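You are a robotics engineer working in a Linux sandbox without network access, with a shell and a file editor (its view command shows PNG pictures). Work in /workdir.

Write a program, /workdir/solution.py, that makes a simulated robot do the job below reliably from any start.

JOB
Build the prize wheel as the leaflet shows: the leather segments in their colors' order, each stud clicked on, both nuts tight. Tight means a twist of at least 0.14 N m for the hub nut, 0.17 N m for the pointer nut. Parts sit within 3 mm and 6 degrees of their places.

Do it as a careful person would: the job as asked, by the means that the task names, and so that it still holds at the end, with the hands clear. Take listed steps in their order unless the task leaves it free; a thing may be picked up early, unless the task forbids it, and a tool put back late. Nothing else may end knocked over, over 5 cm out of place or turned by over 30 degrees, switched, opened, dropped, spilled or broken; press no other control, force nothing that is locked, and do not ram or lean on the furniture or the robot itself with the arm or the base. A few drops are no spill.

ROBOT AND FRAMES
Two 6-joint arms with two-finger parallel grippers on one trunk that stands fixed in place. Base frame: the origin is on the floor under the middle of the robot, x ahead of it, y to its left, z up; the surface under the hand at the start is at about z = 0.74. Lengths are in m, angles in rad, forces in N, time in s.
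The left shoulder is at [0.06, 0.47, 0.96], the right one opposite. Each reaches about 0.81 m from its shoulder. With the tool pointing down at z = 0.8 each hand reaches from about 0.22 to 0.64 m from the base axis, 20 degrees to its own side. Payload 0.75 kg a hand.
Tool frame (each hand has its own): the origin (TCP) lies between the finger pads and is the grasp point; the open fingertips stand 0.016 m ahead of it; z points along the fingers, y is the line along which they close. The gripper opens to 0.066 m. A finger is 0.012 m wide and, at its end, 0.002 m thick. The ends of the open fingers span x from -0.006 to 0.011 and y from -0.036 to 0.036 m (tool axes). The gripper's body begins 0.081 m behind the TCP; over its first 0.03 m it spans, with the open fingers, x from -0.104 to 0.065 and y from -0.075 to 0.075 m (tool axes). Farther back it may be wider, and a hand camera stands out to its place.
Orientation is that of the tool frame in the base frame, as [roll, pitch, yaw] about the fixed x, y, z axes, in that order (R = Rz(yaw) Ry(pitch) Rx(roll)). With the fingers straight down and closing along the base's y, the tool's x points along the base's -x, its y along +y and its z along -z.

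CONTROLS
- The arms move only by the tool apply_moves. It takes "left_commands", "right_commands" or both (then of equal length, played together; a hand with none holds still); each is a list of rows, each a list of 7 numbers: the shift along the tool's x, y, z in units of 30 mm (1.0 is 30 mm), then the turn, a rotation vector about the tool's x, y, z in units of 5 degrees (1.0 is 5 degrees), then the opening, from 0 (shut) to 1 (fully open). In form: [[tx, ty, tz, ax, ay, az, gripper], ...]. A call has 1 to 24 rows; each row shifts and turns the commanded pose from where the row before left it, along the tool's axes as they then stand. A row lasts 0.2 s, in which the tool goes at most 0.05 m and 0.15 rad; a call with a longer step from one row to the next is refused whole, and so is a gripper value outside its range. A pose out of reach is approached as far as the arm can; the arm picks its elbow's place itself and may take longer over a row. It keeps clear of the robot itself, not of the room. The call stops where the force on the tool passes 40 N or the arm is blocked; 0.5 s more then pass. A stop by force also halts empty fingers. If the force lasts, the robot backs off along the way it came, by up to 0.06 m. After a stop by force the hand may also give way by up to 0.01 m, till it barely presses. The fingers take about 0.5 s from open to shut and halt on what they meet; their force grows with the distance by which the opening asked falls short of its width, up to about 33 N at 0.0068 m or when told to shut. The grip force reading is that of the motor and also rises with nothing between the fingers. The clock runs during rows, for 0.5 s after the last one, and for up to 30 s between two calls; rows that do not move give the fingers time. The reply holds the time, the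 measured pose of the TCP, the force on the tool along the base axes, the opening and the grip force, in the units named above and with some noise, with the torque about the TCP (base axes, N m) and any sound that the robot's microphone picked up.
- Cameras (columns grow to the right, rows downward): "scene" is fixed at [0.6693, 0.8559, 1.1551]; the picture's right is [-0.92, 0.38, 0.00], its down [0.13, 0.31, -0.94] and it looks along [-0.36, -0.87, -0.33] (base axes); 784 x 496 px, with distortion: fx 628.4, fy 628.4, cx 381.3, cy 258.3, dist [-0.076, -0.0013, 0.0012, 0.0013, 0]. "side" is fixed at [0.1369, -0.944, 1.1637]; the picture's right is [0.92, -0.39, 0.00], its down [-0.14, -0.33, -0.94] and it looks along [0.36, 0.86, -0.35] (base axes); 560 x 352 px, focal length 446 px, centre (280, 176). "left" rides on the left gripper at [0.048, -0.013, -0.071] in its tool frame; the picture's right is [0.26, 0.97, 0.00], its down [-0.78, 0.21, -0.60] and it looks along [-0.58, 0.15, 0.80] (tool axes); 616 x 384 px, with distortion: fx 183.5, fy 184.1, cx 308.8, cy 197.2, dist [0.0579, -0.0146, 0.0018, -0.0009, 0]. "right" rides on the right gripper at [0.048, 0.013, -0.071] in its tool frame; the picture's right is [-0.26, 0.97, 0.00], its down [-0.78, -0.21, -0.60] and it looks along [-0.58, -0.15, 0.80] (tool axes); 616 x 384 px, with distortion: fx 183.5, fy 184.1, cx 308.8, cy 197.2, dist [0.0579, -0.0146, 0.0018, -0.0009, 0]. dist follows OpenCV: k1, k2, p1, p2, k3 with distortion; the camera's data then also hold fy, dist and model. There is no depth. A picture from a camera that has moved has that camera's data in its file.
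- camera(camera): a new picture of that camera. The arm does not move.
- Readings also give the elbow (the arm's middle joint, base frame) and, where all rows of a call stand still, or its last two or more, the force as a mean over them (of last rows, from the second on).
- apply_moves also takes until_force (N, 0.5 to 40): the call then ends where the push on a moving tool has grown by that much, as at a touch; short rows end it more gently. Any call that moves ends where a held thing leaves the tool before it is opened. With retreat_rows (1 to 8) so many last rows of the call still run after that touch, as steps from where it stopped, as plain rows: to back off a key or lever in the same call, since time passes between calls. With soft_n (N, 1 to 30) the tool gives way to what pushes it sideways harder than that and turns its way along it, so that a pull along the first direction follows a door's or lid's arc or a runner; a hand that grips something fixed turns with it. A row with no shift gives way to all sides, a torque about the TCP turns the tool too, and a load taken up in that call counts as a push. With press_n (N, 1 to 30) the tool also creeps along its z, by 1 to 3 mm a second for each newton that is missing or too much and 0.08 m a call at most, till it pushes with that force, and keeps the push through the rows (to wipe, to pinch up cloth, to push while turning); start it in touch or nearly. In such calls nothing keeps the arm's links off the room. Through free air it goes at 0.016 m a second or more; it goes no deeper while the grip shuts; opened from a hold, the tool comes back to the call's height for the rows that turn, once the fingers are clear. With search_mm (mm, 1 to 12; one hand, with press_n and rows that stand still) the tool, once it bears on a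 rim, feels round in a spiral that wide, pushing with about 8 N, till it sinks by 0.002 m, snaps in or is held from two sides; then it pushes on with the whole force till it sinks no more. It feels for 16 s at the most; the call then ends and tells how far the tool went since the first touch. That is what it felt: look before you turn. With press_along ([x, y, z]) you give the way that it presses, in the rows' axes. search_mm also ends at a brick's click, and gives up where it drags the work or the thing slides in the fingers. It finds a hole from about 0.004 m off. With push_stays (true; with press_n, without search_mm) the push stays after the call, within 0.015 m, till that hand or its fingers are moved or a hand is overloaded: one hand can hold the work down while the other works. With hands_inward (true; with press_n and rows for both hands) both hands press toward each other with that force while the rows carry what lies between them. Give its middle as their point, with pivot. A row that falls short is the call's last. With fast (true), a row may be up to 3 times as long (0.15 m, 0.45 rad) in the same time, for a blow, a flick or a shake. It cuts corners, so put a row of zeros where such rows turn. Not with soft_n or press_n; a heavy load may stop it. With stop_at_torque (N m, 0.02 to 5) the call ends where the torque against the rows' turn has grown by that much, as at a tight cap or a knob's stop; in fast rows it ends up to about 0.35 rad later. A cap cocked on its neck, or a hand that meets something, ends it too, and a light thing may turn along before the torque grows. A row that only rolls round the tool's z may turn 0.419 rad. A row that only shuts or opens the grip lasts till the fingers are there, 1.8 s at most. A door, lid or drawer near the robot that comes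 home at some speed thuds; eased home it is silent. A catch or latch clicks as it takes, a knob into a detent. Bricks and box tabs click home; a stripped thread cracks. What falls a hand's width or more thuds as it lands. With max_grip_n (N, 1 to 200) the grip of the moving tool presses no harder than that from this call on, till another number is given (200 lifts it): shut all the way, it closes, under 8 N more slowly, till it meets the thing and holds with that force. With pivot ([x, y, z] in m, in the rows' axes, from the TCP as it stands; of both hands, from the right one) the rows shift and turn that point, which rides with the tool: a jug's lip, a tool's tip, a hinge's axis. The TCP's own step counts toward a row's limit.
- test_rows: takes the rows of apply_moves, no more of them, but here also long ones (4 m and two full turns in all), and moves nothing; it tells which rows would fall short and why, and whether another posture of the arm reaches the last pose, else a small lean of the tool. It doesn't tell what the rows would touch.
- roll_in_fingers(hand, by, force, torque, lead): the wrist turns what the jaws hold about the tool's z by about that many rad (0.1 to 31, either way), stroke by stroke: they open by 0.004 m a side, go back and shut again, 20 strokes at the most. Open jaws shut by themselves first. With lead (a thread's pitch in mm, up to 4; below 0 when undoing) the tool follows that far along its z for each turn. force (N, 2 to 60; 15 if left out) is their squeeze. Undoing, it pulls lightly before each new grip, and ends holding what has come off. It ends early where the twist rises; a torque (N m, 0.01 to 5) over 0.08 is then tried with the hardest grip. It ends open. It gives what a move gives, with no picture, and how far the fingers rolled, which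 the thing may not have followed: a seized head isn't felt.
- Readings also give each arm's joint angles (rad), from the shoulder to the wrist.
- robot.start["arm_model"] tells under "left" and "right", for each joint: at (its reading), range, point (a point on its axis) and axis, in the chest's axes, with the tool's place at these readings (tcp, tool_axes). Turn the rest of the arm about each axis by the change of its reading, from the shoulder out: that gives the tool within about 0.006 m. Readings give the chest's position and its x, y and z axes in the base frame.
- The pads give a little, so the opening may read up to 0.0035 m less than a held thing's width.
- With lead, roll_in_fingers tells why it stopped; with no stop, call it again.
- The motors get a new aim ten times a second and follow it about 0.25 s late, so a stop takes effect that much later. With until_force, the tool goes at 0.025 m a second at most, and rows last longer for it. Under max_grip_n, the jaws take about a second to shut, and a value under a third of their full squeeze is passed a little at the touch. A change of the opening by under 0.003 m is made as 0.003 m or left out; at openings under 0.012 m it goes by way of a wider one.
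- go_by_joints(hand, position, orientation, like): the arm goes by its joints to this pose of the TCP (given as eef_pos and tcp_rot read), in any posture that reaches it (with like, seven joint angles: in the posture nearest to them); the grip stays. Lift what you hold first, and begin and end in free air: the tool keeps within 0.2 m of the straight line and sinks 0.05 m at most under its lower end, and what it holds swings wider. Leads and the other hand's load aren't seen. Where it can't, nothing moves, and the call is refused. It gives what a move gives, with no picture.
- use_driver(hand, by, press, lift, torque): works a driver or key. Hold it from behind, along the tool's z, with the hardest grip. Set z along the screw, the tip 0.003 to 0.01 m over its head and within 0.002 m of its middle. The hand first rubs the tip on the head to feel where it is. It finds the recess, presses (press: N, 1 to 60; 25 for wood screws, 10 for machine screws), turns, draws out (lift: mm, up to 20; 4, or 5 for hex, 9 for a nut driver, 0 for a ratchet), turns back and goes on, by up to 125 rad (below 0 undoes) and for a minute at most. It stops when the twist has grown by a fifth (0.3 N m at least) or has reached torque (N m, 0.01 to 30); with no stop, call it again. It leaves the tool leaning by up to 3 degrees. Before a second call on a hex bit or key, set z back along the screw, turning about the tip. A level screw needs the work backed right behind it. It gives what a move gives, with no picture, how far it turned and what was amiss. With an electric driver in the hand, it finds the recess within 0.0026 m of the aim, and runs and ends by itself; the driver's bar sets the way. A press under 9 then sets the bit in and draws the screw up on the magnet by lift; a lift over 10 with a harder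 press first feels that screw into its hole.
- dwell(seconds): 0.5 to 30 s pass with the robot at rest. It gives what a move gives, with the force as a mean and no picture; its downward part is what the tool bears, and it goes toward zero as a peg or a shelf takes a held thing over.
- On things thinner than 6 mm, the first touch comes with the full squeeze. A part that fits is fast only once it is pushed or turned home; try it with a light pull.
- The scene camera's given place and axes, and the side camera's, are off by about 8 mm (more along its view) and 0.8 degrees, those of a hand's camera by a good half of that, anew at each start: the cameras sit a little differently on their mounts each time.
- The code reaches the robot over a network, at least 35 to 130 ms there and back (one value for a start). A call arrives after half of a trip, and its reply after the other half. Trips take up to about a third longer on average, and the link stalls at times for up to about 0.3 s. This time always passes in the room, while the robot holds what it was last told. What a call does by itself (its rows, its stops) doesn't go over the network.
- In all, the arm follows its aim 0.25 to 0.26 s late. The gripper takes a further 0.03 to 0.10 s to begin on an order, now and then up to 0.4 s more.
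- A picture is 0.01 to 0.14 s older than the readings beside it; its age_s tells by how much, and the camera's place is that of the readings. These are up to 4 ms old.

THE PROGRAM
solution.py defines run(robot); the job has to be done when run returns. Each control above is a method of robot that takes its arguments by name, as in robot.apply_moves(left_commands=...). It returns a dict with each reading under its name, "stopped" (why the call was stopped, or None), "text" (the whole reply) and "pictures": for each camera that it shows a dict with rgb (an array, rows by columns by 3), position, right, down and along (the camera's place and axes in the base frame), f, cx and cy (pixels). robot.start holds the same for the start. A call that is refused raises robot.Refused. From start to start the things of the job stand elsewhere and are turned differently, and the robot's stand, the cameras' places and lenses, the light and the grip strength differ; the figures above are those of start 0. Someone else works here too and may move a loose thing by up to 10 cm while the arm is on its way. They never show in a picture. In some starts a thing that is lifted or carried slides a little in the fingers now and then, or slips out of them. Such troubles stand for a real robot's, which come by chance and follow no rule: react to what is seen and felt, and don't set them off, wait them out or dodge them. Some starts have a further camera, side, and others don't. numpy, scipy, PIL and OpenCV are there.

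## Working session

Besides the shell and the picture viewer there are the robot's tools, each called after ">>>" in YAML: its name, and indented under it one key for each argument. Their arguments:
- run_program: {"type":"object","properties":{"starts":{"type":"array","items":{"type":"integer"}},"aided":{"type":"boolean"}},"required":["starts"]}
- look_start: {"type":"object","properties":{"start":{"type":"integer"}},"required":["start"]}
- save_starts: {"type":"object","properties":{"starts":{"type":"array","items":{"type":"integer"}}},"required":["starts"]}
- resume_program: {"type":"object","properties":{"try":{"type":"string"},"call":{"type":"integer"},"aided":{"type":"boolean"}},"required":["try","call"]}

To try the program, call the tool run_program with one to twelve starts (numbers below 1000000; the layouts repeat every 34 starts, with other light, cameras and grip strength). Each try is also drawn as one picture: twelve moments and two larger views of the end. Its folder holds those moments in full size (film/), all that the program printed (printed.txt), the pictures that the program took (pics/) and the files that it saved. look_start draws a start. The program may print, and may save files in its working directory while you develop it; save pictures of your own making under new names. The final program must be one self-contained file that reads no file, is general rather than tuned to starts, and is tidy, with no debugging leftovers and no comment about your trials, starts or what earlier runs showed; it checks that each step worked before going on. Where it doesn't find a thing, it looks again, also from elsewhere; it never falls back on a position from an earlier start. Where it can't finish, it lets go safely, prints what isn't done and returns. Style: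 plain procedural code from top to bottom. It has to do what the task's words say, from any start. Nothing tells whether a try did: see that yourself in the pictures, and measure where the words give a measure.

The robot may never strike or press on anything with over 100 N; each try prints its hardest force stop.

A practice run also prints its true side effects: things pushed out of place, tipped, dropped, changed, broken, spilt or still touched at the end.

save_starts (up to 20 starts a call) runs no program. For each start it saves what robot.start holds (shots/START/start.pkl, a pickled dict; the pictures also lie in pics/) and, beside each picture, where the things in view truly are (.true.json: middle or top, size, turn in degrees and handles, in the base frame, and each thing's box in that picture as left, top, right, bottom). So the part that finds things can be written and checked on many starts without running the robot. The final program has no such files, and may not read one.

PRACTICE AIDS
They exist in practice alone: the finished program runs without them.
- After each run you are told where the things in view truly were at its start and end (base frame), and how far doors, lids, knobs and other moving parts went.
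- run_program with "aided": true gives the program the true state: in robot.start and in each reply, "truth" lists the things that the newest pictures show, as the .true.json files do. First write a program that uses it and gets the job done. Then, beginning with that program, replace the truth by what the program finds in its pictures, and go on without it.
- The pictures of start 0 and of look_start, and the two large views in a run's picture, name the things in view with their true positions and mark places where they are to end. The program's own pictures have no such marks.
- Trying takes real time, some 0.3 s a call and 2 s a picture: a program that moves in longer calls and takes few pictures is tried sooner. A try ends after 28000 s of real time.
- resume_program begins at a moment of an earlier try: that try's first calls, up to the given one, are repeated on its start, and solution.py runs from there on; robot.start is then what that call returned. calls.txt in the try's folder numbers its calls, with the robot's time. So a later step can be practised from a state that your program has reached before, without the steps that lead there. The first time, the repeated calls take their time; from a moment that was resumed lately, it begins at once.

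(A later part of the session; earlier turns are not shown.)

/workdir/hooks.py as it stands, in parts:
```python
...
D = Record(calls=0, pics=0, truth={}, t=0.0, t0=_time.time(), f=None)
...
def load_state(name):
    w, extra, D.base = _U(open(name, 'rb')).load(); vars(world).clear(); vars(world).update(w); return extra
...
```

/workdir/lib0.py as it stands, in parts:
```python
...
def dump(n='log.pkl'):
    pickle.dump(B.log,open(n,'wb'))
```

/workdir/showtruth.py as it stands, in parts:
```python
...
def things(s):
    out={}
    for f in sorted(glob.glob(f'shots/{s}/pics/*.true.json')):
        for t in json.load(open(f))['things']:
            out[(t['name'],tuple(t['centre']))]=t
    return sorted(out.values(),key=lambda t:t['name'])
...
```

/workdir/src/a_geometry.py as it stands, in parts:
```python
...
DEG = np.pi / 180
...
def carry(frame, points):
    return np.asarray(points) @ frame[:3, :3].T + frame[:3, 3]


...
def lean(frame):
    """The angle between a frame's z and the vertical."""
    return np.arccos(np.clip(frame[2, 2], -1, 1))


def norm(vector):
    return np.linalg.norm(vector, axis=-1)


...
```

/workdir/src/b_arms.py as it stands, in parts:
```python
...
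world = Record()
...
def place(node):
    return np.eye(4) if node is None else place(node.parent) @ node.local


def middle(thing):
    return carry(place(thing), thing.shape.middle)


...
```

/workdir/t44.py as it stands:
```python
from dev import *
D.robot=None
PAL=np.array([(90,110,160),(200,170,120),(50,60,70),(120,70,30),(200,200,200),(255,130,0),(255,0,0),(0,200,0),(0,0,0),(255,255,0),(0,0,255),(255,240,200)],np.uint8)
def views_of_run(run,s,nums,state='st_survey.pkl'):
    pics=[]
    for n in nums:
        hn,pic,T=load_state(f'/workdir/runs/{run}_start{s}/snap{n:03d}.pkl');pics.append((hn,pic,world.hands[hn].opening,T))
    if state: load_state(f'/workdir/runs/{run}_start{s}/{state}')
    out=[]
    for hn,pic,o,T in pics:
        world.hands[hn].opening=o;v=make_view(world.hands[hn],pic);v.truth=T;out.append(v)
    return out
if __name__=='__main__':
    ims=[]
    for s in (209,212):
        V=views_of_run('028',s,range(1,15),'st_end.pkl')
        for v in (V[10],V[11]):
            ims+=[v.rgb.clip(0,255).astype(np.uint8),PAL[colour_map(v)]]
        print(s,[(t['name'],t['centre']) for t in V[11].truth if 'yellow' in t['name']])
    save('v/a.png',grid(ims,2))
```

```bash
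cd /workdir; for d in runs/031*; do echo "== $d"; grep "TROUBLE\|leaflet\|missing\|wheel found" $d/log.txt | cut -c1-140 | uniq -f2 -c | head -14; done
```

```text
== runs/031_start216
      1 [34 58] leaflet 0.8760038135066333 [ 0.219 -0.024]
      1 [34 58] missing [] [array([ 5.119, -0.049, -0.05 ], dtype=float32), array([ 5.125, -0.057, -0.062], dtype=float32)]
== runs/031_start217
      1 [34 57] leaflet 0.8865132517859156 [0.189 0.016]
      1 [34 57] missing [] [array([ 5.045, -0.045, -0.051], dtype=float32), array([ 5.053, -0.04 , -0.036], dtype=float32)]
      1 [762 1396] TROUBLE the right arm was stopped in row 1 (right hand): the held thing left the tool; the commanded pose is now the measured one
== runs/031_start218
      1 [34 57] leaflet 0.9094776904834606 [0.213 0.024]
      1 [34 57] missing [] [array([ 5.081, -0.093, -0.127], dtype=float32), array([ 5.033, -0.068, -0.109], dtype=float32)]
      3 [675 1155] TROUBLE the stud 3 does not find its pin
      1 [1174 2084] TROUBLE the stud 4 does not find its pin
      1 [1824 3363] TROUBLE the right arm was stopped in row 15 (right hand): the force on the tool passed its limit at 40 N (the readings are from 
      1 [1827 3367] TROUBLE the right arm was stopped in row 3 (right hand): the held thing left the tool; the commanded pose is now the measured on
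      5 [2003 3833] TROUBLE the pointer nut is not to be found
== runs/031_start219
      1 [34 56] leaflet 0.9061257307517753 [ 0.189 -0.088]
      1 [34 56] missing [] [array([ 5.096,  0.004, -0.047], dtype=float32), array([ 5.044, -0.06 , -0.09 ], dtype=float32)]
      1 [187 299] TROUBLE the red cannot be gripped as planned
      1 [380 595] TROUBLE the green does not find its pin
      2 [804 1288] TROUBLE the stud 3 does not find its pin
      1 [1060 1770] TROUBLE the wheel is not where it was
      1 [1064 1775] wheel found 0.8547149421901611 [-3.9 -0.1  0.   0.   0.  -0.1]
== runs/031_start220
      1 [34 56] leaflet 0.8413891968512729 [ 0.183 -0.04 ]
      1 [34 56] missing [] [array([ 5.022, -0.036, -0.032], dtype=float32), array([ 5.11 , -0.035, -0.033], dtype=float32)]
      1 [38 91] TROUBLE the bush cannot be gripped as planned
      1 [681 1102] TROUBLE the stud 3 does not find its pin
      1 [1008 1729] TROUBLE the cover has slid in the fingers
== runs/031_start221
      1 [34 60] leaflet 0.9174625847929713 [ 0.213 -0.048]
      1 [34 60] missing [] [array([ 5.058, -0.097, -0.097], dtype=float32), array([ 5.227, -0.062, -0.08 ], dtype=float32)]
      1 [715 1332] TROUBLE the stud 5 cannot be gripped as planned
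      1 [1016 1888] TROUBLE the stud 6 cannot be picked up
== runs/031_start222
      1 [34 56] leaflet 0.9459349515018075 [ 0.213 -0.008]
      1 [34 56] missing [] [array([ 4.997, -0.063, -0.097], dtype=float32), array([ 5.003, -0.076, -0.098], dtype=float32)]
== runs/031_start223
      1 [34 55] leaflet 0.8662883196897909 [ 0.201 -0.072]
      1 [34 55] missing [] [array([ 4.981, -0.014, -0.075], dtype=float32), array([ 4.978, -0.002, -0.054], dtype=float32)]
      1 [546 867] TROUBLE the stud 1 does not find its pin
      1 [884 1521] TROUBLE the stud 4 does not find its pin
      1 [1036 1785] TROUBLE something is in the way of the right hand
      1 [1435 2634] TROUBLE the stud 5 does not find its pin
      1 [1882 3519] TROUBLE the left arm was stopped in row 1 (left hand): the held thing left the tool; the commanded pose is now the measured one
      1 [2127 4040] TROUBLE the right arm was stopped in row 1 (right hand): the held thing left the tool; the commanded pose is now the measured on
== runs/031_start224
      1 [34 57] leaflet 0.8792641776792133 [ 0.213 -0.04 ]
      1 [34 57] missing [] [array([ 4.746, -0.067, -0.072], dtype=float32), array([ 4.943, -0.042, -0.064], dtype=float32)]
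      1 [268 383] TROUBLE the disc cannot be picked up
      1 [394 539] TROUBLE the left arm was stopped in row 3 (left hand): the held thing left the tool; the commanded pose is now the measured one
      3 [589 780] TROUBLE the disc cannot be picked up
      1 [1055 1373] TROUBLE the left arm was stopped in row 4 (left hand): the held thing left the tool; the commanded pose is now the measured one
      1 [1248 1623] TROUBLE the disc cannot be picked up
== runs/031_start225
      1 [34 59] leaflet 0.9090341122207439 [0.201 0.056]
      1 [34 59] missing [] [array([ 5.108, -0.014, -0.072], dtype=float32), array([ 5.112,  0.005, -0.053], dtype=float32)]
      1 [77 166] TROUBLE something is in the way of the left hand
      1 [490 829] TROUBLE something is in the way of the right hand
      2 [869 1560] TROUBLE something is in the way of the left hand
      2 [1171 2157] TROUBLE the stud 4 does not find its pin
      4 [1818 3347] TROUBLE the stud 5 cannot be picked up
      1 [2604 4770] TROUBLE the left arm was stopped in row 5 (left hand): the held thing left the tool; the commanded pose is now the measured one
      2 [2867 5255] TROUBLE the stud 5 cannot be picked up
== runs/031_start226
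      1 [34 61] leaflet 0.922144991651893 [0.207 0.072]
      1 [34 61] missing [] [array([ 4.988, -0.058, -0.08 ], dtype=float32), array([ 5.01 , -0.071, -0.08 ], dtype=float32)]
      1 [177 311] TROUBLE the red cannot be gripped as planned
      1 [439 739] TROUBLE the yellow does not find its pin
      1 [781 1387] TROUBLE the stud 5 does not find its pin
== runs/031_start227
      1 [34 58] leaflet 0.9091353070103227 [ 0.183 -0.032]
      1 [34 58] missing [] [array([ 5.146, -0.047, -0.063], dtype=float32), array([ 4.763, -0.065, -0.071], dtype=float32)]
      1 [381 640] TROUBLE the black is not where it was
      1 [1126 2053] TROUBLE the stud 6 does not find its pin
```

```bash
cd /workdir && grep "PLAN\|RELAY\|RIGHT\|DRAG\|TROUBLE\|located\|plinth \[" runs/031_start224/log.txt | cut -c1-150 | head -24; echo; grep "PLAN\|RELAY\|RIGHT\|DRAG\|TROUBLE\|located\|plinth \[" runs/031_start225/log.txt | sed -n '/stud 4/,$p' | cut -c1-150 | head -50
```

```text
[34 57] DRAG right 0 [-0.05  0.01  0.  ]
[42 100] grasp plinth [-0.4  0.9 -1.8 -0.  -0.2  0.1]
[50 110] plinth [ 0.396 -0.199  0.752] 0.011539119460803273 plinth [0.428, -0.201, 0.8] y-90 t0 z0.752; disc [0.548, 0.17, 0.769] y92 t0 z0.752
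[50 110] PLAN bush ('right', 10, 0, np.float64(1.83))
[82 159] PLAN disc None
[82 159] RELAY disc left 15 19.92569619418396 [0.52  0.07  0.752]
[101 185] PLAN disc None
[101 185] RELAY disc left 15 19.698633210246186 [0.52  0.07  0.752]
[119 206] PLAN disc None
[119 206] RELAY disc left 15 19.684403720433725 [0.52  0.07  0.752]
[137 227] PLAN disc None
[137 227] RELAY disc left 15 19.668636556791444 [0.52  0.07  0.752]
[157 252] PLAN disc None
[157 252] RELAY disc left 15 19.667760928792895 [0.52  0.07  0.752]
[174 270] PLAN disc None
[174 270] RELAY disc left 15 19.680036248288587 [0.52  0.07  0.752]
[192 292] PLAN disc None
[192 292] RELAY disc left 15 19.68334572094863 [0.52  0.07  0.752]
[211 314] PLAN disc None
[211 314] RELAY disc left 15 19.68815298935083 [0.52  0.07  0.752]
[230 337] PLAN disc None
[230 337] RELAY disc left 15 19.671057774220554 [0.52  0.07  0.752]
[249 360] PLAN disc None
[249 360] RELAY disc left 15 19.668630485545048 [0.52  0.07  0.752]

[742 1292] located stud 4 [0.407 0.473 0.747] lean 3 T:[ 7. -5. -0.] y-25 t0 z[0.74, 0.755]
[742 1292] PLAN stud 4 ('left', 15, 0, np.float64(3.01))
[869 1560] TROUBLE something is in the way of the left hand
[879 1570] PLAN stud 4 ('left', 15, 0, np.float64(2.4))
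[976 1780] TROUBLE something is in the way of the left hand
[986 1790] PLAN stud 4 ('left', 15, 0, np.float64(2.37))
[1171 2157] TROUBLE the stud 4 does not find its pin
[1181 2168] PLAN stud 4 ('left', 0, 75, np.float64(2.4))
[1197 2218] PLAN stud 4 ('left', 0, 0, np.float64(1.07))
[1379 2557] TROUBLE the stud 4 does not find its pin
[1389 2568] PLAN stud 4 ('left', 0, 0, np.float64(1.09))
[1578 2912] located stud 5 [0.447 0.494 0.748] lean 159 T:[ 6. -7.  0.] y82 t161 z[0.738, 0.758]
[1578 2912] RIGHT stud 5 left 11.747148247480974 84.29633626905311
[1604 2967] located stud 5 [0.438 0.43  0.759] lean 90 T:[ 6. -6. -0.] y-90 t90 z[0.751, 0.768]
[1604 2967] RIGHT stud 5 left 9.043779680534902 85.00324311080246
[1628 3010] located stud 5 [0.441 0.431 0.759] lean 90 T:[ 6. -6.  1.] y-90 t90 z[0.751, 0.768]
[1628 3010] RIGHT stud 5 left 9.043700720141997 85.00099834321017
[1653 3055] located stud 5 [0.441 0.43  0.759] lean 90 T:[ 6. -5.  1.] y-90 t90 z[0.75, 0.769]
[1653 3055] RIGHT stud 5 left 9.043472881938037 84.98817363806717
[1676 3096] located stud 5 [0.443 0.431 0.759] lean 90 T:[ 6. -6.  1.] y-91 t90 z[0.75, 0.769]
[1676 3096] RIGHT stud 5 left 9.04076813745091 84.96990585933447
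[1701 3141] located stud 5 [0.442 0.433 0.759] lean 90 T:[ 6. -6. -0.] y88 t90 z[0.751, 0.768]
[1701 3141] RIGHT stud 5 left 9.042316019595301 84.98278198616363
[1725 3184] located stud 5 [0.44  0.429 0.759] lean 90 T:[ 6. -5.  1.] y89 t90 z[0.751, 0.768]
[1725 3184] RIGHT stud 5 left 9.043342500158476 84.9962226175211
[1750 3230] located stud 5 [0.441 0.43  0.759] lean 90 T:[ 6. -5. -0.] y91 t90 z[0.751, 0.768]
[1750 3230] RIGHT stud 5 left 9.043629047458662 85.0045534250219
[1774 3273] located stud 5 [0.441 0.427 0.759] lean 90 T:[ 6. -6.  1.] y-91 t90 z[0.751, 0.768]
[1774 3273] RIGHT stud 5 left 9.044393008803162 85.00123157404798
[1801 3322] located stud 5 [0.441 0.428 0.759] lean 90 T:[ 6. -5. -0.] y-90 t90 z[0.751, 0.768]
[1801 3322] RIGHT stud 5 left 9.04318255932541 85.00777283527171
[1818 3347] TROUBLE the stud 5 cannot be picked up
[1825 3365] located stud 5 [0.442 0.431 0.759] lean 90 T:[ 6. -5. -0.] y-90 t90 z[0.751, 0.768]
[1825 3365] RIGHT stud 5 left 9.041732819507649 84.99622209294154
[1850 3410] located stud 5 [0.441 0.428 0.759] lean 90 T:[ 6. -5. -0.] y-90 t90 z[0.751, 0.768]
[1850 3410] RIGHT stud 5 left 9.04412138481259 85.00419274953666
[1877 3460] located stud 5 [0.44  0.432 0.759] lean 90 T:[ 6. -5.  1.] y-93 t90 z[0.752, 0.767]
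[1877 3460] RIGHT stud 5 left 9.04392016940753 85.0059829892728
[1902 3506] located stud 5 [0.442 0.428 0.759] lean 90 T:[ 6. -6.  1.] y-90 t90 z[0.75, 0.77]
[1902 3506] RIGHT stud 5 left 9.045143194233503 85.00033603425916
[1928 3553] located stud 5 [0.442 0.433 0.759] lean 90 T:[ 6. -6.  1.] y-89 t90 z[0.751, 0.768]
[1928 3553] RIGHT stud 5 left 9.043755569352191 84.99998630607716
[1953 3598] located stud 5 [0.442 0.434 0.759] lean 90 T:[ 6. -6.  1.] y118 t90 z[0.752, 0.767]
[1953 3598] RIGHT stud 5 left 9.043143729629662 84.99583136723612
[1978 3643] located stud 5 [0.444 0.431 0.759] lean 90 T:[ 6. -5. -0.] y89 t90 z[0.751, 0.768]
[1978 3643] RIGHT stud 5 left 9.041954810726379 84.97099420476961
[2001 3684] located stud 5 [0.44  0.43  0.759] lean 90 T:[ 6. -5.  1.] y91 t90 z[0.75, 0.769]
[2001 3684] RIGHT stud 5 left 9.042792958569695 84.99147817081004
[2025 3727] located stud 5 [0.441 0.429 0.759] lean 90 T:[ 5. -5.  1.] y90 t90 z[0.752, 0.767]
[2025 3727] RIGHT stud 5 left 9.042625670165299 84.98928162507883
```

```bash
cd /workdir && cat thr.py; python3 thr.py 031 stud | cut -c1-260 | head -120
```

```text
import re,sys,glob
import numpy as np
run=sys.argv[1];kinds=sys.argv[2].split(',')
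for f in sorted(glob.glob(f'runs/{run}_start*/log.txt')):
    s=f.split('start')[1].split('/')[0];cur=None
    for l in open(f):
        m=re.match(r'\[(\d+) \d+\] (.*)',l)
        if not m: continue
        t=m.group(2)
        if t.startswith('PLAN'): plan=re.sub(r"np.float64|[()',]",'',t.split('(',1)[-1])
        if t.startswith('STATE') and '_held' in t: cur=t[6:t.index('_held')];out=[];c0=m.group(1)
        if cur:
            w=t.split()[0]
            if w in('ready','touch','bear','stir','lower'):
                v=[float(x) for x in re.findall(r'-?\d+\.?\d*',t)];out.append('%s(%.1f %.1f %.1f)'%(w[0],*v[:3]))
            if w=='pull': out.append('P'+t.split()[1][:4])
            if w in('LEFT','TROUBLE'):
                if any(k in cur for k in kinds): print(s,c0,cur,plan,' '.join(out if len(out)<15 else out[:9]+['..%d..'%len(out)]+out[-4:]),'TROUBLE' if w[0]=='T' else '')
                cur=None
216 376 stud 1 left 0 0 1.2 r(0.1 -0.3 13.5) t(0.3 -1.1 3.8) b(0.3 -1.2 0.4) l(0.6 -0.7 -0.1) 
216 409 stud 2 left 0 0 1.32 r(0.6 -0.2 12.2) t(0.7 -1.4 7.9) r(0.2 -0.1 12.2) t(0.4 -1.0 7.7) r(-0.2 0.4 12.8) t(-0.6 0.1 6.8) r(0.6 0.4 12.5) t(0.8 -0.3 6.2) r(0.5 0.9 12.2) t(0.9 -0.1 6.3) r(0.0 0.9 13.3) t(0.3 0.7 4.4) b(0.8 0.3 0.2) l(0.3 0.9 -0.3) 
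216 523 stud 3 left 10 0 2.04 r(0.1 0.6 12.3) t(0.0 0.0 7.9) r(0.1 -0.4 12.6) t(-0.6 -0.8 4.5) b(-0.7 -0.6 1.0) l(-2.8 1.4 -0.2) 
216 571 stud 4 left 5 0 2.85 r(0.0 -0.7 11.6) t(0.6 -1.5 7.6) r(-0.4 -0.1 12.5) t(0.9 -1.6 6.9) r(-0.2 0.7 12.5) t(1.1 -0.3 7.1) r(-0.1 -0.5 12.8) t(0.9 -0.0 5.0) b(1.1 -0.2 0.8) l(0.4 1.0 0.2) 
216 651 stud 5 left 0 0 1.22 r(-0.5 0.1 12.6) t(1.6 -0.9 9.0) r(-0.0 -0.4 12.4) t(-0.0 0.3 4.0) b(0.5 0.2 2.5) l(0.5 0.3 2.3) s(0.4 0.3 2.4) l(-0.2 1.2 1.9) 
216 692 stud 6 left 15 0 2.83 r(1.7 -1.1 12.5) t(1.5 -1.8 6.6) r(0.4 0.3 13.1) t(0.7 -1.2 6.2) r(0.2 -0.1 12.0) t(0.3 -0.3 5.4) b(0.7 -0.3 1.0) l(0.5 0.4 0.4) 
217 312 stud 1 right 0 0 1.26 r(-0.4 0.1 13.3) t(-1.2 0.2 4.0) b(-0.8 0.6 0.3) l(-0.7 0.5 -0.1) 
217 345 stud 2 right 15 0 1.99 r(0.2 0.3 12.0) t(0.4 0.7 4.7) b(0.8 1.1 0.1) l(0.2 0.4 -0.3) 
217 385 stud 3 right 0 0 1.14 r(-0.1 -0.4 12.0) t(-0.5 -0.3 4.5) b(-0.1 -0.0 0.9) l(0.0 -0.4 -0.2) 
217 419 stud 4 right 5 0 1.7 r(-0.3 0.2 13.9) t(0.1 0.5 4.3) b(0.3 0.9 1.0) l(-0.2 0.4 0.9) 
217 450 stud 5 left -30 0 3.81 r(0.5 -0.0 13.9) t(-0.5 0.2 3.7) b(-0.0 -1.6 3.3) l(0.1 -0.2 2.3) s(0.1 0.1 2.3) l(-0.1 1.2 2.0) 
217 488 stud 6 left -30 0 3.89 r(0.5 -0.4 13.9) t(1.9 -1.9 8.9) r(0.5 0.2 11.9) t(0.9 0.6 8.8) r(0.1 -1.2 12.0) t(0.1 -1.0 5.9) r(-0.2 -0.2 13.2) t(0.6 -1.0 5.8) r(-1.1 0.8 11.3) t(-0.3 -0.5 5.9) r(-1.1 0.9 12.8) t(-0.6 -0.4 4.9) b(-0.1 -0.7 2.6) l(-0.8 -0.5 1
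218 460 stud 1 right 10 0 1.72 r(-0.5 -0.1 12.5) t(-0.5 0.6 6.8) r(-0.4 -0.6 11.5) t(0.1 0.7 5.8) r(0.4 -0.5 11.1) t(0.4 0.4 5.5) b(0.6 0.6 -0.0) l(-0.5 0.5 0.3) 
218 512 stud 2 right 20 0 2.62 r(-0.3 0.4 12.6) t(-0.2 1.2 6.0) r(0.6 -0.4 12.2) t(0.1 0.3 6.0) r(-0.4 -0.7 12.2) t(-0.8 -0.7 5.9) r(0.6 -1.2 13.4) t(0.7 0.2 5.7) b(1.7 1.7 -0.1) l(1.7 0.3 -0.5) 
218 582 stud 3 left 10 0 3.48 r(-0.4 0.3 12.2) t(-0.5 -0.5 7.2) r(0.3 1.1 10.3) t(0.7 -0.6 7.6) r(0.2 1.3 11.2) t(0.1 -0.1 7.5) r(-0.8 0.9 11.9) t(-0.1 -0.6 7.5) r(0.1 1.7 13.0) ..24.. r(-1.1 1.6 11.7) t(-1.6 0.8 6.4) r(0.8 1.5 11.8) t(1.0 0.8 6.7) TROUBLE
218 695 stud 3 left 15 0 3.65 r(0.4 0.7 12.2) t(0.5 -0.2 6.9) r(-0.5 -0.3 14.7) t(-0.2 -2.8 6.6) r(0.1 0.2 12.8) t(0.2 -0.8 7.7) r(-0.9 0.7 12.3) t(-1.0 -1.0 7.6) r(-0.2 1.2 11.9) ..24.. r(1.8 -1.7 13.1) t(1.6 -1.9 7.3) r(-0.7 2.2 11.0) t(-0.2 1.5 7.5) TROUBLE
218 870 stud 3 right 30 0 3.62 r(0.5 0.3 13.2) t(0.4 0.9 6.8) r(-0.2 -0.5 11.9) t(-0.5 -0.1 5.7) r(1.1 -0.6 11.4) t(1.3 0.4 5.6) b(3.6 2.3 5.2) r(0.4 -1.0 12.3) t(0.5 -0.8 5.9) ..27.. r(1.2 -1.2 11.8) t(0.3 -1.2 6.3) r(-0.5 1.0 12.3) t(-1.2 2.2 6.7) TROUBLE
218 998 stud 3 right 0 0 1.81 r(-0.3 -0.3 13.0) t(-0.5 0.0 6.7) r(0.9 -0.2 13.3) t(0.7 -0.1 6.6) r(0.2 1.3 11.9) t(0.0 2.2 7.0) r(0.0 -1.4 12.9) t(0.6 -0.5 4.5) b(0.5 -0.2 0.2) l(0.3 -1.0 -0.7) 
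218 1054 stud 4 left 15 0 3.46 r(-0.4 -0.3 12.2) t(0.2 -1.4 7.2) r(0.0 -0.1 12.8) t(0.4 -1.2 6.6) r(0.4 0.6 12.5) t(0.5 -1.5 6.1) r(-0.2 1.0 12.0) t(-0.6 -0.8 8.7) r(0.1 0.8 12.3) ..24.. r(0.4 1.5 12.2) t(0.4 1.3 7.6) r(-1.0 0.4 12.3) t(-0.9 -1.1 7.6) TROUBLE
218 1195 stud 4 right 20 0 3.1 r(-0.6 -0.2 12.3) t(-0.3 1.1 6.9) r(0.2 -1.1 12.6) t(-0.1 0.0 6.8) r(1.2 -0.7 12.4) t(1.1 0.1 6.9) r(-0.7 -0.4 13.3) t(-0.7 0.7 6.3) r(0.1 -1.0 13.5) ..22.. r(0.9 2.0 12.8) t(0.8 2.5 4.3) b(0.3 2.8 0.0) l(0.5 -0.2 0.0) 
218 1313 stud 5 left 10 0 3.87 r(0.5 0.2 13.1) t(0.4 -1.5 5.0) b(0.3 -1.4 0.2) l(1.9 0.9 0.3) 
218 1367 stud 6 right 0 0 2.28 r(0.2 -0.4 12.2) t(-0.4 0.1 3.3) b(-0.6 -0.2 0.5) l(-0.9 -0.7 -0.5) 
219 531 stud 1 left 10 0 1.47 r(-0.6 -0.1 12.7) t(-0.4 -1.0 7.4) r(-0.1 0.5 11.2) t(0.4 0.1 5.6) b(0.5 -0.1 0.1) l(0.1 0.4 -0.3) r(-1.2 0.4 11.9) t(0.4 -0.6 6.4) r(-0.4 0.2 13.9) t(0.3 -0.0 4.9) b(0.4 -0.2 -0.0) l(0.7 0.0 -0.0) 
219 589 stud 2 left 15 0 2.31 r(0.3 -0.3 13.3) t(0.9 -0.9 7.2) r(0.0 0.4 12.2) t(-0.3 0.9 7.8) r(-0.5 -0.9 12.0) t(0.5 -0.1 5.9) r(-0.8 -0.8 13.3) t(0.6 -2.0 8.2) r(-1.6 -0.2 12.0) ..16.. r(1.1 0.9 12.8) t(1.1 0.7 4.2) b(1.5 -0.0 1.1) l(1.2 0.7 -0.1) 
219 702 stud 3 left 20 0 3.37 r(-0.3 -0.0 11.5) t(0.3 -1.4 7.9) r(-0.2 0.7 11.2) t(-0.3 -0.3 7.1) r(-0.2 0.7 11.9) t(0.2 0.2 7.7) r(-1.0 0.7 12.2) t(-1.1 0.1 6.4) r(0.7 0.2 11.8) ..24.. r(1.4 1.8 12.8) t(1.8 0.7 6.5) r(1.1 1.8 12.0) t(1.2 1.0 6.1) TROUBLE
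219 825 stud 3 right 25 0 2.62 r(0.4 -0.4 12.1) t(0.4 0.3 7.2) r(-0.8 -0.9 14.2) t(-0.2 0.2 8.1) r(-0.8 -1.2 13.6) t(-0.9 -0.8 7.8) r(0.7 -1.1 12.4) t(2.1 0.0 8.6) r(0.3 -1.0 12.4) ..26.. r(-2.0 -0.5 13.5) t(-1.5 0.2 5.9) r(0.2 2.1 13.0) t(0.1 2.2 5.8) TROUBLE
219 927 stud 3 right 0 0 1.68 r(0.4 0.2 13.0) t(0.5 0.5 7.2) r(-0.2 -0.6 12.3) t(-0.6 -0.7 7.5) r(-0.6 0.4 12.2) t(-0.6 0.7 7.3) r(0.6 -0.6 13.0) t(0.2 -0.6 3.4) b(1.0 -0.1 0.6) l(1.1 -0.8 -0.3) 
219 1008 stud 4 left 10 0 1.68 r(-0.0 0.2 12.3) t(0.0 -0.4 8.6) r(-0.3 0.9 12.4) t(0.2 0.5 4.7) b(0.2 -0.1 1.2) l(0.4 -0.1 0.9) 
219 1083 stud 5 left 10 0 2.3 r(-0.1 0.0 12.0) t(-0.0 -0.2 5.1) b(0.2 0.0 0.0) l(0.3 1.3 -1.1) 
219 1142 stud 6 right 5 0 2.61 r(0.3 0.1 12.4) t(0.1 1.5 7.6) r(-0.3 0.3 13.1) t(-0.4 0.1 3.3) b(-0.3 0.3 0.3) l(-1.2 -0.3 -0.6) 
220 387 stud 1 left 5 0 1.81 r(-0.0 0.6 12.8) t(0.1 -0.5 6.2) r(0.3 1.1 13.9) t(-0.6 -0.2 5.8) r(0.8 0.9 12.6) t(0.5 0.7 6.4) r(1.0 -0.2 14.5) t(0.5 -2.1 3.4) b(0.0 -1.3 -1.0) l(-0.3 0.1 -0.8) 
220 453 stud 2 left 20 0 2.35 r(0.6 0.6 13.1) t(1.2 -0.2 7.7) r(-1.0 -0.3 13.1) t(-0.7 -1.1 7.4) r(2.3 -1.3 17.5) t(3.3 -2.9 8.1) r(-0.5 0.2 12.9) t(0.1 -0.9 7.7) r(-0.7 0.2 12.5) ..18.. r(-0.5 0.9 14.0) t(-0.6 0.9 2.0) b(-0.8 1.2 1.1) l(0.1 1.3 0.1) 
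220 563 stud 3 left 5 0 2.77 r(0.0 -0.1 12.8) t(0.3 -0.8 5.7) r(-0.9 0.7 13.3) t(-0.3 -0.3 7.4) r(0.4 1.1 13.1) t(1.0 0.1 6.8) r(-0.1 1.5 13.6) t(0.3 0.8 7.5) r(-1.2 0.6 13.4) ..24.. r(-0.3 2.2 12.1) t(0.2 0.6 6.4) r(2.0 -1.2 14.4) t(2.5 -2.0 6.6) TROUBLE
220 701 stud 3 left 0 0 2.62 r(-0.5 0.4 14.7) t(-0.4 -0.0 3.5) b(-0.3 -0.2 0.3) l(-0.7 0.5 -0.2) 
220 764 stud 4 left 5 0 1.29 r(0.3 0.4 12.2) t(0.4 -0.9 4.8) b(0.6 -0.8 0.7) l(-0.7 -0.0 -0.1) 
220 804 stud 5 right 0 0 1.73 r(-0.5 0.7 12.2) t(-0.7 0.9 4.7) b(-0.3 1.5 1.5) l(-1.7 -0.6 0.4) 
220 861 stud 6 left 0 0 1.33 r(-0.4 -0.1 11.5) t(-0.3 -1.0 6.4) r(-0.3 -0.1 13.3) t(-0.2 -0.9 6.9) r(0.1 0.4 13.0) t(-0.6 1.2 6.1) r(1.1 0.5 13.6) t(1.3 -0.4 5.1) b(1.3 -0.2 -0.5) l(0.1 0.7 -1.5) 
221 480 stud 1 left 0 0 1.2 r(-0.2 0.1 12.9) t(-0.1 -0.1 4.1) b(-0.1 -0.5 0.8) l(0.1 -0.5 0.7) 
221 517 stud 2 left 0 0 1.2 r(0.2 -0.0 12.8) t(0.1 0.2 4.6) b(0.0 -0.2 0.6) l(-0.2 -0.2 0.3) 
221 549 stud 3 left 5 0 2.2 r(-0.2 0.1 11.8) t(0.8 -0.8 6.7) r(-0.8 0.3 11.8) t(-1.1 0.7 7.0) r(-0.1 0.3 12.8) t(0.8 -0.3 6.5) r(-1.1 -0.4 13.5) t(-0.5 -0.6 7.0) r(0.3 0.7 13.2) ..16.. r(0.0 1.4 15.1) t(1.3 -0.1 5.0) b(1.3 0.0 -0.1) l(0.2 0.7 0.2) 
221 681 stud 4 left 0 0 1.98 r(-0.3 -0.0 12.6) t(-0.5 -0.2 4.9) b(-0.8 -0.7 1.1) l(-0.4 0.0 1.4) 
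221 727 stud 5 left 0 0 3.13 r(-0.1 0.2 13.4) t(-0.1 -0.5 4.2) b(0.3 -0.7 0.2) l(0.2 -0.7 -0.1) 
221 1139 stud 6 left 15 0 3.11 r(-0.0 -0.5 13.0) t(0.2 -1.4 7.1) r(0.1 -0.4 13.3) t(0.9 -1.3 3.4) b(0.4 -0.8 0.4) l(-0.5 -0.4 -0.9) 
222 295 stud 1 right 0 0 0.99 r(0.4 0.3 13.1) t(-0.2 -0.0 3.1) b(0.1 0.4 0.2) l(-0.1 -0.3 -0.4) 
222 332 stud 2 right 15 0 2.39 r(-0.0 -0.4 13.2) t(1.6 0.3 6.7) r(-0.4 -0.0 13.4) t(-1.1 0.5 3.9) b(-1.1 0.6 0.1) l(-1.4 -0.5 -0.3) r(0.6 -0.8 12.7) t(0.3 -0.1 4.3) b(0.4 0.4 0.1) l(-0.6 -0.1 0.2) 
222 386 stud 3 right 0 0 1.2 r(0.1 -0.5 12.5) t(-0.1 -0.1 5.0) b(-0.1 0.0 0.7) l(-0.2 0.1 0.3) 
222 426 stud 4 left -20 0 3.27 r(0.2 -0.0 14.9) t(1.4 -1.5 8.2) r(-0.6 1.2 10.7) t(-0.6 0.5 5.4) b(-0.1 0.3 2.2) l(0.2 1.4 0.9) 
222 500 stud 5 right 0 0 1.35 r(-0.3 -0.3 12.4) t(-0.4 0.1 4.5) b(0.4 0.4 0.4) l(-0.2 -0.4 0.1) 
222 534 stud 6 right 15 0 3.19 r(-0.2 0.4 14.1) t(0.1 1.0 4.0) b(0.1 0.4 1.0) l(0.3 0.1 0.9) 
223 406 stud 1 left 10 0 2.11 r(-0.2 -0.0 15.5) t(0.2 -0.7 6.6) r(-0.2 0.8 11.7) t(0.3 -0.1 6.8) r(-0.9 1.0 12.6) t(-0.2 -0.3 6.0) r(0.2 2.0 14.1) t(0.3 1.2 7.6) r(-0.5 -0.8 13.3) ..24.. r(1.5 1.5 12.1) t(1.6 -0.3 6.7) r(-1.0 2.1 12.3) t(-1.5 1.3 6.1) TROUBLE
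223 565 stud 1 left 15 0 2.23 r(0.3 0.2 12.6) t(0.0 0.1 6.8) r(-0.2 -1.0 13.6) t(-0.5 -0.9 6.6) r(1.2 0.8 13.4) t(1.3 -0.6 4.6) b(1.6 -1.0 -0.2) l(0.7 -0.3 -0.6) 
223 629 stud 2 left 15 0 2.2 r(-0.1 0.6 13.4) t(-0.7 -0.3 4.7) b(-1.1 -0.4 0.3) l(-2.4 -0.6 -0.3) 
223 673 stud 3 right 30 0 3.72 r(-0.8 0.0 12.9) t(-0.6 0.5 3.5) b(-0.2 0.2 -0.5) l(-0.5 0.1 -0.9) 
223 734 stud 4 right 10 0 2.82 r(-0.2 0.5 11.7) t(-0.3 -0.4 4.7) b(-0.2 -0.0 0.8) l(-0.6 -1.1 0.6) r(-0.2 0.8 13.9) t(1.4 1.9 8.9) r(-0.5 0.4 13.2) t(0.6 1.1 9.5) r(1.3 -2.3 10.4) ..26.. r(0.8 -1.4 14.0) t(1.7 0.6 8.8) r(0.4 -1.6 11.4) t(1.6 -0.7 9.8) TROUBLE
223 905 stud 4 right 10 0 2.66 r(-0.1 0.2 13.0) t(0.7 0.7 4.4) b(0.8 0.7 1.5) l(1.2 0.6 0.7) r(-0.4 0.1 10.8) t(-0.3 0.2 10.0) r(0.5 -1.0 11.8) t(1.2 -0.6 9.6) r(-0.3 -0.8 12.6) ..24.. r(-1.0 0.1 10.9) t(-0.2 1.2 9.3) r(-1.1 1.2 15.5) t(0.1 2.3 9.3) TROUBLE
223 1199 stud 4 right 15 0 2.91 r(0.3 -0.1 13.3) t(0.6 -0.1 3.7) b(0.8 -0.1 1.1) l(1.0 -1.4 0.5) 
223 1264 stud 5 right 20 0 3.71 r(-0.1 -0.7 9.5) t(0.1 0.1 7.8) r(-0.8 -0.7 13.1) t(-0.7 -0.1 8.0) r(0.3 -0.7 11.6) t(0.6 -0.0 6.7) r(0.2 0.9 12.4) t(1.0 1.9 7.3) r(-0.2 -1.3 12.0) ..24.. r(0.6 -0.6 13.3) t(0.6 -0.5 6.9) r(-0.4 0.5 12.7) t(-0.1 0.9 7.3) TROUBL
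223 1455 stud 5 right 0 0 3.36 r(-0.6 -0.1 10.6) t(-0.6 0.1 3.8) b(-0.2 0.3 1.8) l(-0.3 0.9 0.3) 
223 1519 stud 6 left -30 0 4.17 r(-0.2 0.4 14.0) t(0.0 0.0 3.5) b(0.7 -1.0 2.7) l(0.6 0.2 2.1) s(-2.4 2.1 2.7) l(-2.5 2.9 1.5) 
225 637 stud 1 left 0 0 1.06 r(0.3 -0.1 12.4) t(0.3 -0.0 3.1) b(0.4 -1.1 1.3) l(0.3 -1.8 0.7) 
225 680 stud 2 left 0 0 1.25 r(-0.4 -0.6 12.7) t(-0.4 -0.4 4.6) b(-0.4 -0.8 0.6) l(-0.4 -0.5 0.5) 
225 719 stud 3 left 10 0 1.75 r(0.5 0.1 13.6) t(1.0 -1.3 5.0) b(0.7 -1.8 0.3) l(0.0 -0.5 0.3) 
225 756 stud 4 left 15 0 3.01 r(-0.2 -0.2 14.5) t(-0.0 -1.0 8.3) r(-0.0 0.5 14.0) t(0.2 -1.6 7.6) r(0.3 0.5 13.0) t(1.5 -1.3 7.9) r(-0.2 0.4 12.7) t(1.4 -1.0 7.4) r(-0.2 0.1 13.0) t(0.6 -0.5 8.5) r(-0.2 0.9 17.4) t(1.8 -1.2 7.9) r(-0.2 0.8 11.6) t(0.3 -0.8 8.5
225 888 stud 4 left 15 0 2.4 r(0.1 -0.2 10.9) t(0.9 -1.5 7.5) r(0.1 0.1 13.3) t(1.7 -1.4 7.1) r(0.2 0.8 8.2) t(1.0 0.0 7.5) r(-2.2 1.1 9.1) t(-1.4 -0.3 8.2) r(-0.3 -0.1 16.6) t(0.4 -1.1 7.2) r(1.2 0.2 8.1) t(1.9 -0.4 7.4) TROUBLE
225 997 stud 4 left 15 0 2.37 r(1.1 0.1 14.0) t(1.9 -1.1 7.6) r(0.4 0.4 11.6) t(1.4 -0.9 6.8) r(-0.0 0.3 12.7) t(0.4 -0.5 7.8) r(-0.4 0.3 11.9) t(0.4 -0.9 7.3) r(-0.5 1.1 11.1) ..24.. r(1.1 -0.6 13.9) t(0.5 -1.2 7.2) r(-1.9 -0.4 13.2) t(-1.3 -0.7 7.0) TROUBLE
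225 1208 stud 4 left 0 0 1.07 r(-0.4 -0.4 11.5) t(0.9 -1.3 8.1) r(3.0 -2.5 16.3) t(3.1 -1.3 6.3) r(0.1 0.3 11.5) t(0.7 0.1 8.1) r(-0.9 0.3 11.4) t(0.5 0.5 6.9) r(-0.5 -0.4 12.4) ..24.. r(-0.1 -0.3 12.6) t(0.6 0.0 10.1) r(0.6 -1.4 12.1) t(1.7 -1.5 10.4) TROUBLE
225 1399 stud 4 left 0 0 1.09 r(0.1 -2.2 13.5) t(1.4 -3.0 8.2) r(-0.3 0.2 12.9) t(0.4 -1.2 8.4) r(0.2 0.6 11.9) t(1.4 -0.1 9.1) r(-0.0 0.0 10.5) t(0.9 -1.5 10.1) r(-0.8 0.1 12.1) ..31.. l(2.2 1.2 3.1) s(3.1 1.4 3.7) l(2.7 1.1 2.4) s(2.1 1.4 3.3) 
226 531 stud 1 left 0 0 0.88 r(-0.6 -0.2 11.7) t(0.1 -0.6 7.5) r(-0.3 1.0 12.8) t(-0.1 0.6 4.7) b(0.4 0.1 0.6) l(-1.0 0.2 0.4) 
226 570 stud 2 left 0 0 0.98 r(0.2 -0.3 12.5) t(-0.2 0.1 4.0) b(-0.3 0.3 1.4) l(-0.8 0.1 1.3) 
226 599 stud 3 left 0 0 2.17 r(0.2 0.3 13.4) t(0.7 -0.1 5.3) b(0.6 -0.4 0.3) l(-0.4 1.5 0.5) 
226 640 stud 4 left 0 0 1.64 r(0.1 0.5 12.7) t(-0.4 0.8 4.1) b(0.3 -0.1 1.5) l(-0.2 0.2 1.1) 
226 679 stud 5 left 15 0 3.19 r(-0.1 -0.2 12.2) t(0.6 -1.7 8.3) r(-0.1 -0.3 13.4) t(0.5 -0.5 5.7) r(-0.8 0.9 13.7) t(0.3 -0.1 7.6) r(-1.0 -0.2 12.4) t(0.3 -1.6 8.5) r(-1.1 0.4 13.1) ..24.. r(-0.4 1.7 12.5) t(0.6 0.8 6.7) r(-0.4 1.2 13.4) t(0.6 0.2 7.8) TROUBLE
226 809 stud 5 left 0 0 1.57 r(-0.0 -0.6 13.4) t(-0.2 0.1 3.7) b(0.4 -0.3 2.0) l(1.3 -0.2 1.1) 
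226 850 stud 6 left 15 0 3.63 r(-0.1 0.1 11.7) t(0.9 -1.2 7.0) r(0.1 -0.1 12.5) t(1.3 -1.1 6.2) r(-0.7 0.0 13.9) t(1.0 -1.1 7.2) r(-0.3 -0.3 12.5) t(0.9 -0.6 7.1) r(-0.1 0.3 13.2) ..22.. r(0.2 0.9 13.9) t(1.4 0.2 5.5) b(1.4 0.7 -0.1) l(0.8 1.9 -0.1) 
227 562 stud 1 left 0 0 1.25 r(0.1 0.2 13.5) t(0.1 -0.8 4.2) b(-0.1 -0.3 1.0) l(-0.1 -0.1 0.6) 
227 604 stud 2 left 0 0 1.27 r(0.1 0.8 10.7) t(0.5 0.5 5.4) b(0.6 0.2 0.4) l(0.1 1.0 -0.4) 
227 646 stud 3 left 10 0 2.03 r(-0.5 0.1 11.2) t(-0.1 -0.6 7.0) r(-0.1 0.1 13.4) t(-0.1 -1.0 8.1) r(0.2 0.1 10.8) t(0.3 0.9 5.8) r(0.1 1.8 14.4) t(0.1 0.2 7.6) r(-1.5 0.4 14.1) ..20.. r(1.7 -0.6 13.4) t(1.3 -1.2 5.3) b(1.4 -2.0 0.5) l(-2.2 1.8 0.7) 
227 784 stud 4 left 0 0 1.03 r(-0.1 0.1 13.0) t(1.1 -1.1 6.4) r(-1.8 1.4 11.7) t(-1.4 0.7 7.9) r(-0.3 0.4 12.3) t(1.5 -1.3 7.3) r(-0.1 -0.3 12.2) t(0.3 0.0 7.9) r(-0.2 -0.4 13.8) t(-1.1 -0.1 3.5) b(-1.7 0.2 0.2) l(-0.6 -0.3 0.5) 
227 865 stud 5 left 0 0 2.34 r(0.6 0.1 13.5) t(0.7 0.6 3.3) b(0.9 0.6 0.4) l(0.8 0.7 0.4) 
227 977 stud 6 left 0 0 1.13 r(-0.0 -0.5 14.1) t(0.5 0.0 7.6) r(-0.3 -0.4 12.8) t(-0.8 -0.2 7.3) r(-0.1 1.9 14.4) t(1.0 0.4 7.5) r(-0.5 -1.5 12.6) t(0.9 -3.0 7.6) r(-0.2 0.3 12.3) ..24.. r(-1.8 1.5 11.6) t(-0.6 1.0 9.6) r(-1.1 -1.4 12.8) t(0.2 -0.8 9.2) TROUBL
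227 1148 stud 6 left 0 0 1.11 r(-0.2 0.8 12.2) t(0.4 0.0 8.0) r(-0.9 0.6 11.3) t(-0.6 1.0 8.1) r(-0.4 -1.4 13.9) t(1.5 -2.4 8.4) r(-0.2 0.2 9.6) t(0.8 -0.4 7.5) r(-0.6 -1.4 13.2) ..18.. r(2.0 2.1 11.3) t(1.0 0.9 5.7) b(0.6 0.7 0.1) l(0.5 0.7 0.5) 
```

```bash
cd /workdir && cat t6.py | head -30; cat > t62.py <<'EOF'
from t44 import *
import re
def snaps(run,s):
    out=[]
    for f in sorted(glob.glob(f'/workdir/runs/{run}_start{s}/snap*.pkl')):
        out.append(f)
    return out
def index(run,s):
    fn=f'/tmp/index_{run}_{s}.pkl'
    if not os.path.exists(fn):
        I=[]
        for f in snaps(run,s):
            load_state(f);I.append((D.base,f))
        pickle.dump(I,open(fn,'wb'))
    return pickle.load(open(fn,'rb'))
def between(run,s,a,b): return [f for c,f in index(run,s) if a<=c<=b]
if __name__=='__main__':
    for s,a,b in ((218,582,675),(218,695,800),(218,870,970),(219,702,804),(219,825,900),(223,406,546),(223,1264,1435),(226,679,781),(227,977,1126)):
        o=''
        for f in between('031',s,a,b)[::3]:
            hn,pic,T=load_state(f);h=world.hands[hn];th=h.held
            if not th: continue
            studs=[t for t in T if 'stud' in t['name'] and t['centre'][2]>0.822];disc=[t for t in T if 'disc' in t['name']]
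            if not studs or not disc: o+=' -';continue
            e=((np.array(studs[0]['centre'])-disc[0]['centre'])-(middle(th)-middle(world.things['disc'])))*1e3
            o+=' (%.0f %.0f %.0f t%d/%.0f)'%(*e,studs[0]['tilt'],lean(place(th))/DEG)
        print(s,a,o)
EOF
python3 t62.py
```

```text
from dev import *
D.robot=None
import glob
def show(path,k=2,crop=None):
    name,pic,truth=load_state(path);h=world.hands[name];v=make_view(h,pic);im=scene(v,k)
    return im if crop is None else im[crop[1]*k:crop[3]*k,crop[0]*k:crop[2]*k]
if __name__=='__main__':
    run=sys.argv[1]
    save('v/a.png',grid([show(f'runs/{run}/snap{int(n):03d}.pkl',2,(120,0,520,280)) for n in sys.argv[2:]],2))
218 582  - (-1 0 1 t0/0) (0 -0 1 t1/1) (-0 0 0 t0/0) (-1 0 0 t0/0) (-2 1 1 t0/0) (-2 1 2 t1/0)
218 695  - (-1 1 1 t1/0) (-0 0 1 t1/0) (-0 0 1 t2/0) (-1 0 0 t2/0) (-1 0 1 t3/1)
218 870  - (-2 -2 2 t1/0) (-2 -3 2 t1/0) (-3 -2 2 t2/0) (-3 -2 2 t2/0) (-3 -2 3 t1/0) (-3 -2 2 t2/0)
219 702  - (-1 1 0 t0/0) (-2 1 1 t2/0) (-2 1 2 t2/0) (-1 2 1 t3/0) (-2 2 2 t3/1)
219 825  - (-3 -2 1 t0/1) (-2 -0 -1 t1/0) (-4 -1 2 t0/0) (-5 -2 1 t1/0) (-4 -2 2 t1/0)
223 406  - - - - - - - -
223 1264  - (-3 0 1 t1/1) (-3 -1 -0 t2/1) (-3 -0 1 t2/1) (-3 -1 0 t3/0) (-3 -3 -0 t3/0) (-2 -4 0 t5/1) (-2 -4 0 t5/1)
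226 679  - (-1 0 -1 t0/0) (-2 0 -0 t0/1) (-1 -0 -1 t0/1) (-1 -1 -1 t0/1) (-1 0 -1 t0/1) (-2 0 -0 t0/1) (-2 1 -1 t0/1)
227 977  - (-1 1 0 t0/0) (-1 -0 -1 t1/0) (-1 -1 -0 t2/0) (-1 -0 -2 t3/0) (-1 -1 -1 t3/0) (-0 -1 -1 t4/1) (-0 -0 -2 t3/1)
```

```bash
cd /workdir && cat > t63.py <<'EOF'
from t62 import *
from multiprocessing import Pool
def one(a):
    run,s=a;R=[];cur=None
    for c,f in index(run,s):
        hn,pic,T=load_state(f);h=world.hands[hn];th=h.held
        if not th: cur=None;continue
        if cur is None or cur[0]!=th.name: cur=(th.name,carry(th.local,th.shape.middle),c,[]);R.append((s,th.kind,hn,cur))
        key={'segment':th.name}.get(th.kind,th.kind)
        c_=[t for t in T if key in t['name'].split() and norm(np.array(t['centre'])-middle(th))<0.02]
        ref=world.things['disc'] if world.things['disc'].mounted else None
        disc=[t for t in T if 'disc' in t['name']]
        if not c_ or not disc or not ref or norm((middle(th)-middle(ref))[:2])>0.14: continue
        e=((np.array(c_[0]['centre'])-disc[0]['centre'])-(middle(th)-middle(ref)))*1e3
        H=place(h);ray=middle(th)-place(h.camera)[:3,3];ray/=norm(ray);side=H[:3,1]-ray*(ray@H[:3,1]);side/=norm(side);up=np.cross(ray,side)
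        drift=H[:3,:3]@(carry(th.local,th.shape.middle)-cur[1])*1e3
        tilt=np.arcsin(-H[2,0]*-1)/DEG
        cur[3].append([tilt,e@ray,e@side,e@up,drift@ray,drift@up,*e])
    return [(s,k,hn,c[0],c[2],np.array(c[3])) for s,k,hn,c in R if len(c[3])>=2]
if __name__=='__main__':
    R=sum(Pool(2).map(one,[('031',s) for s in range(216,228)]),[])
    pickle.dump(R,open('/tmp/t63.pkl','wb'))
    for kind in ('stud','segment','cover','post','arrow'):
        rows=np.array([a[1:].mean(0) for s,k,hn,n,c,a in R if k==kind])
        print(kind)
        for lo,hi in ((-60,-17),(-17,-3),(-3,3),(3,12),(12,22),(22,60)):
            m=rows[(rows[:,0]>lo)&(rows[:,0]<=hi)]
            if len(m): print('  tilt %d..%d n=%d'%(lo,hi,len(m)),'e ray/side/up',m[:,1:4].mean(0).round(1),'sd',m[:,1:4].std(0).round(1),'drift ray/up',m[:,4:6].mean(0).round(1),m[:,4:6].std(0).round(1),'xyz',m[:,6:].mean(0).round(1),'sd(e+drift)',(m[:,1]+m[:,4]).std().round(1))
EOF
python3 t63.py
```

```text
stud
  tilt -60..-17 n=6 e ray/side/up [-2.7  0.1 -0.6] sd [0.9 0.2 0.7] drift ray/up [2.1 0.4] [1.1 0.3] xyz [-2.1 -0.9  1.1] sd(e+drift) 0.6
  tilt -17..-3 n=21 e ray/side/up [-1.   0.  -0.9] sd [0.6 0.8 1.1] drift ray/up [0.9 0.4] [1.  1.3] xyz [-1.2  0.1  0.1] sd(e+drift) 1.1
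  tilt -3..3 n=24 e ray/side/up [-0.1 -0.  -0.3] sd [0.8 0.6 0.6] drift ray/up [-0.  -0.2] [0.9 0.8] xyz [-0.4  0.  -0.1] sd(e+drift) 0.8
  tilt 3..12 n=3 e ray/side/up [ 1.8 -0.4  0.1] sd [0.3 0.4 0.1] drift ray/up [-0.  -0.9] [1.8 0.9] xyz [ 0.3 -0.8 -1.6] sd(e+drift) 1.8
  tilt 12..22 n=1 e ray/side/up [ 0.2 -0.3 -1.2] sd [0. 0. 0.] drift ray/up [-0.9 -0. ] [0. 0.] xyz [ 0.2 -1.2 -0.4] sd(e+drift) 0.0
  tilt 22..60 n=3 e ray/side/up [ 1.1 -0.2  0.1] sd [0.3 0.5 0.2] drift ray/up [-1.3 -0. ] [0.3 0.3] xyz [ 0.   0.1 -1.2] sd(e+drift) 0.1
segment
  tilt -60..-17 n=6 e ray/side/up [-1.   1.   0.3] sd [1.7 1.4 0.6] drift ray/up [-0.1  0.1] [0.3 0.3] xyz [-0.4  1.   0.8] sd(e+drift) 1.8
  tilt -17..-3 n=12 e ray/side/up [0.  0.3 0.4] sd [0.4 0.7 0.6] drift ray/up [ 0.3 -0.1] [0.9 0.8] xyz [0.4 0.4 0.1] sd(e+drift) 1.1
  tilt -3..3 n=44 e ray/side/up [-0.  -0.1  0.4] sd [0.8 0.5 0.8] drift ray/up [ 0.2 -0.5] [0.9 1.3] xyz [0.2 0.2 0.2] sd(e+drift) 0.8
  tilt 3..12 n=6 e ray/side/up [-0.3  0.1  0.3] sd [0.8 0.6 0.2] drift ray/up [0.6 0.7] [1.2 1.9] xyz [ 0.1 -0.1  0.3] sd(e+drift) 1.0
  tilt 12..22 n=1 e ray/side/up [ 0.4 -0.   0.2] sd [0. 0. 0.] drift ray/up [ 2.2 -0.5] [0. 0.] xyz [-0.3  0.1 -0.3] sd(e+drift) 0.0
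cover
  tilt -60..-17 n=4 e ray/side/up [ 1.8  0.1 -0.7] sd [1.1 0.4 0.4] drift ray/up [-2.2  0. ] [1.2 0.4] xyz [ 0.1 -0.5 -1.5] sd(e+drift) 1.9
  tilt -17..-3 n=1 e ray/side/up [ 1.4 -0.2 -0.8] sd [0. 0. 0.] drift ray/up [-2.3  0.6] [0. 0.] xyz [ 0.5 -0.2 -1.6] sd(e+drift) 0.0
  tilt -3..3 n=4 e ray/side/up [ 0.8  0.1 -0.9] sd [1.1 0.7 0.5] drift ray/up [-1.8  0.4] [1.1 0.6] xyz [-0.3 -0.2 -1.1] sd(e+drift) 0.5
  tilt 3..12 n=1 e ray/side/up [-0.   0.3 -1.7] sd [0. 0. 0.] drift ray/up [-0.3  0.2] [0. 0.] xyz [-1.6 -0.6 -0.6] sd(e+drift) 0.0
  tilt 22..60 n=1 e ray/side/up [-0.2 -0.6  1.2] sd [0. 0. 0.] drift ray/up [-0.7 -0.2] [0. 0.] xyz [-0.6  1.2 -0. ] sd(e+drift) 0.0
post
  tilt -60..-17 n=2 e ray/side/up [-1.5 -1.2 -0.9] sd [0.2 0.4 0.3] drift ray/up [-0.1  0.5] [0.8 0.3] xyz [-1.8 -1.   0.4] sd(e+drift) 0.6
  tilt -17..-3 n=1 e ray/side/up [-2.8 -0.3 -1.5] sd [0. 0. 0.] drift ray/up [-0. -1.] [0. 0.] xyz [-2.9 -0.   1.2] sd(e+drift) 0.0
  tilt -3..3 n=5 e ray/side/up [-2.1  0.2 -0.9] sd [0.5 0.6 0.7] drift ray/up [1.4 0.2] [0.4 0.2] xyz [-1.8 -0.   1.4] sd(e+drift) 0.4
  tilt 22..60 n=2 e ray/side/up [-1.4 -0.7 -0.4] sd [0.4 0.2 0.8] drift ray/up [1.1 0. ] [0.1 0.5] xyz [-0.5  0.1  1.6] sd(e+drift) 0.3
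arrow
  tilt -17..-3 n=1 e ray/side/up [ 1.  -0.1 -0.3] sd [0. 0. 0.] drift ray/up [-1.2  0. ] [0. 0.] xyz [-0.4  0.4 -0.8] sd(e+drift) 0.0
  tilt -3..3 n=8 e ray/side/up [ 0.8 -0.3  0.2] sd [0.4 0.5 0.4] drift ray/up [-0.9 -0.7] [0.5 0.5] xyz [ 0.4 -0.2 -0.6] sd(e+drift) 0.5
  tilt 3..12 n=1 e ray/side/up [ 0.2  0.4 -0.8] sd [0. 0. 0.] drift ray/up [ 0.8 -1.2] [0. 0.] xyz [-0.8  0.2 -0.4] sd(e+drift) 0.0
```

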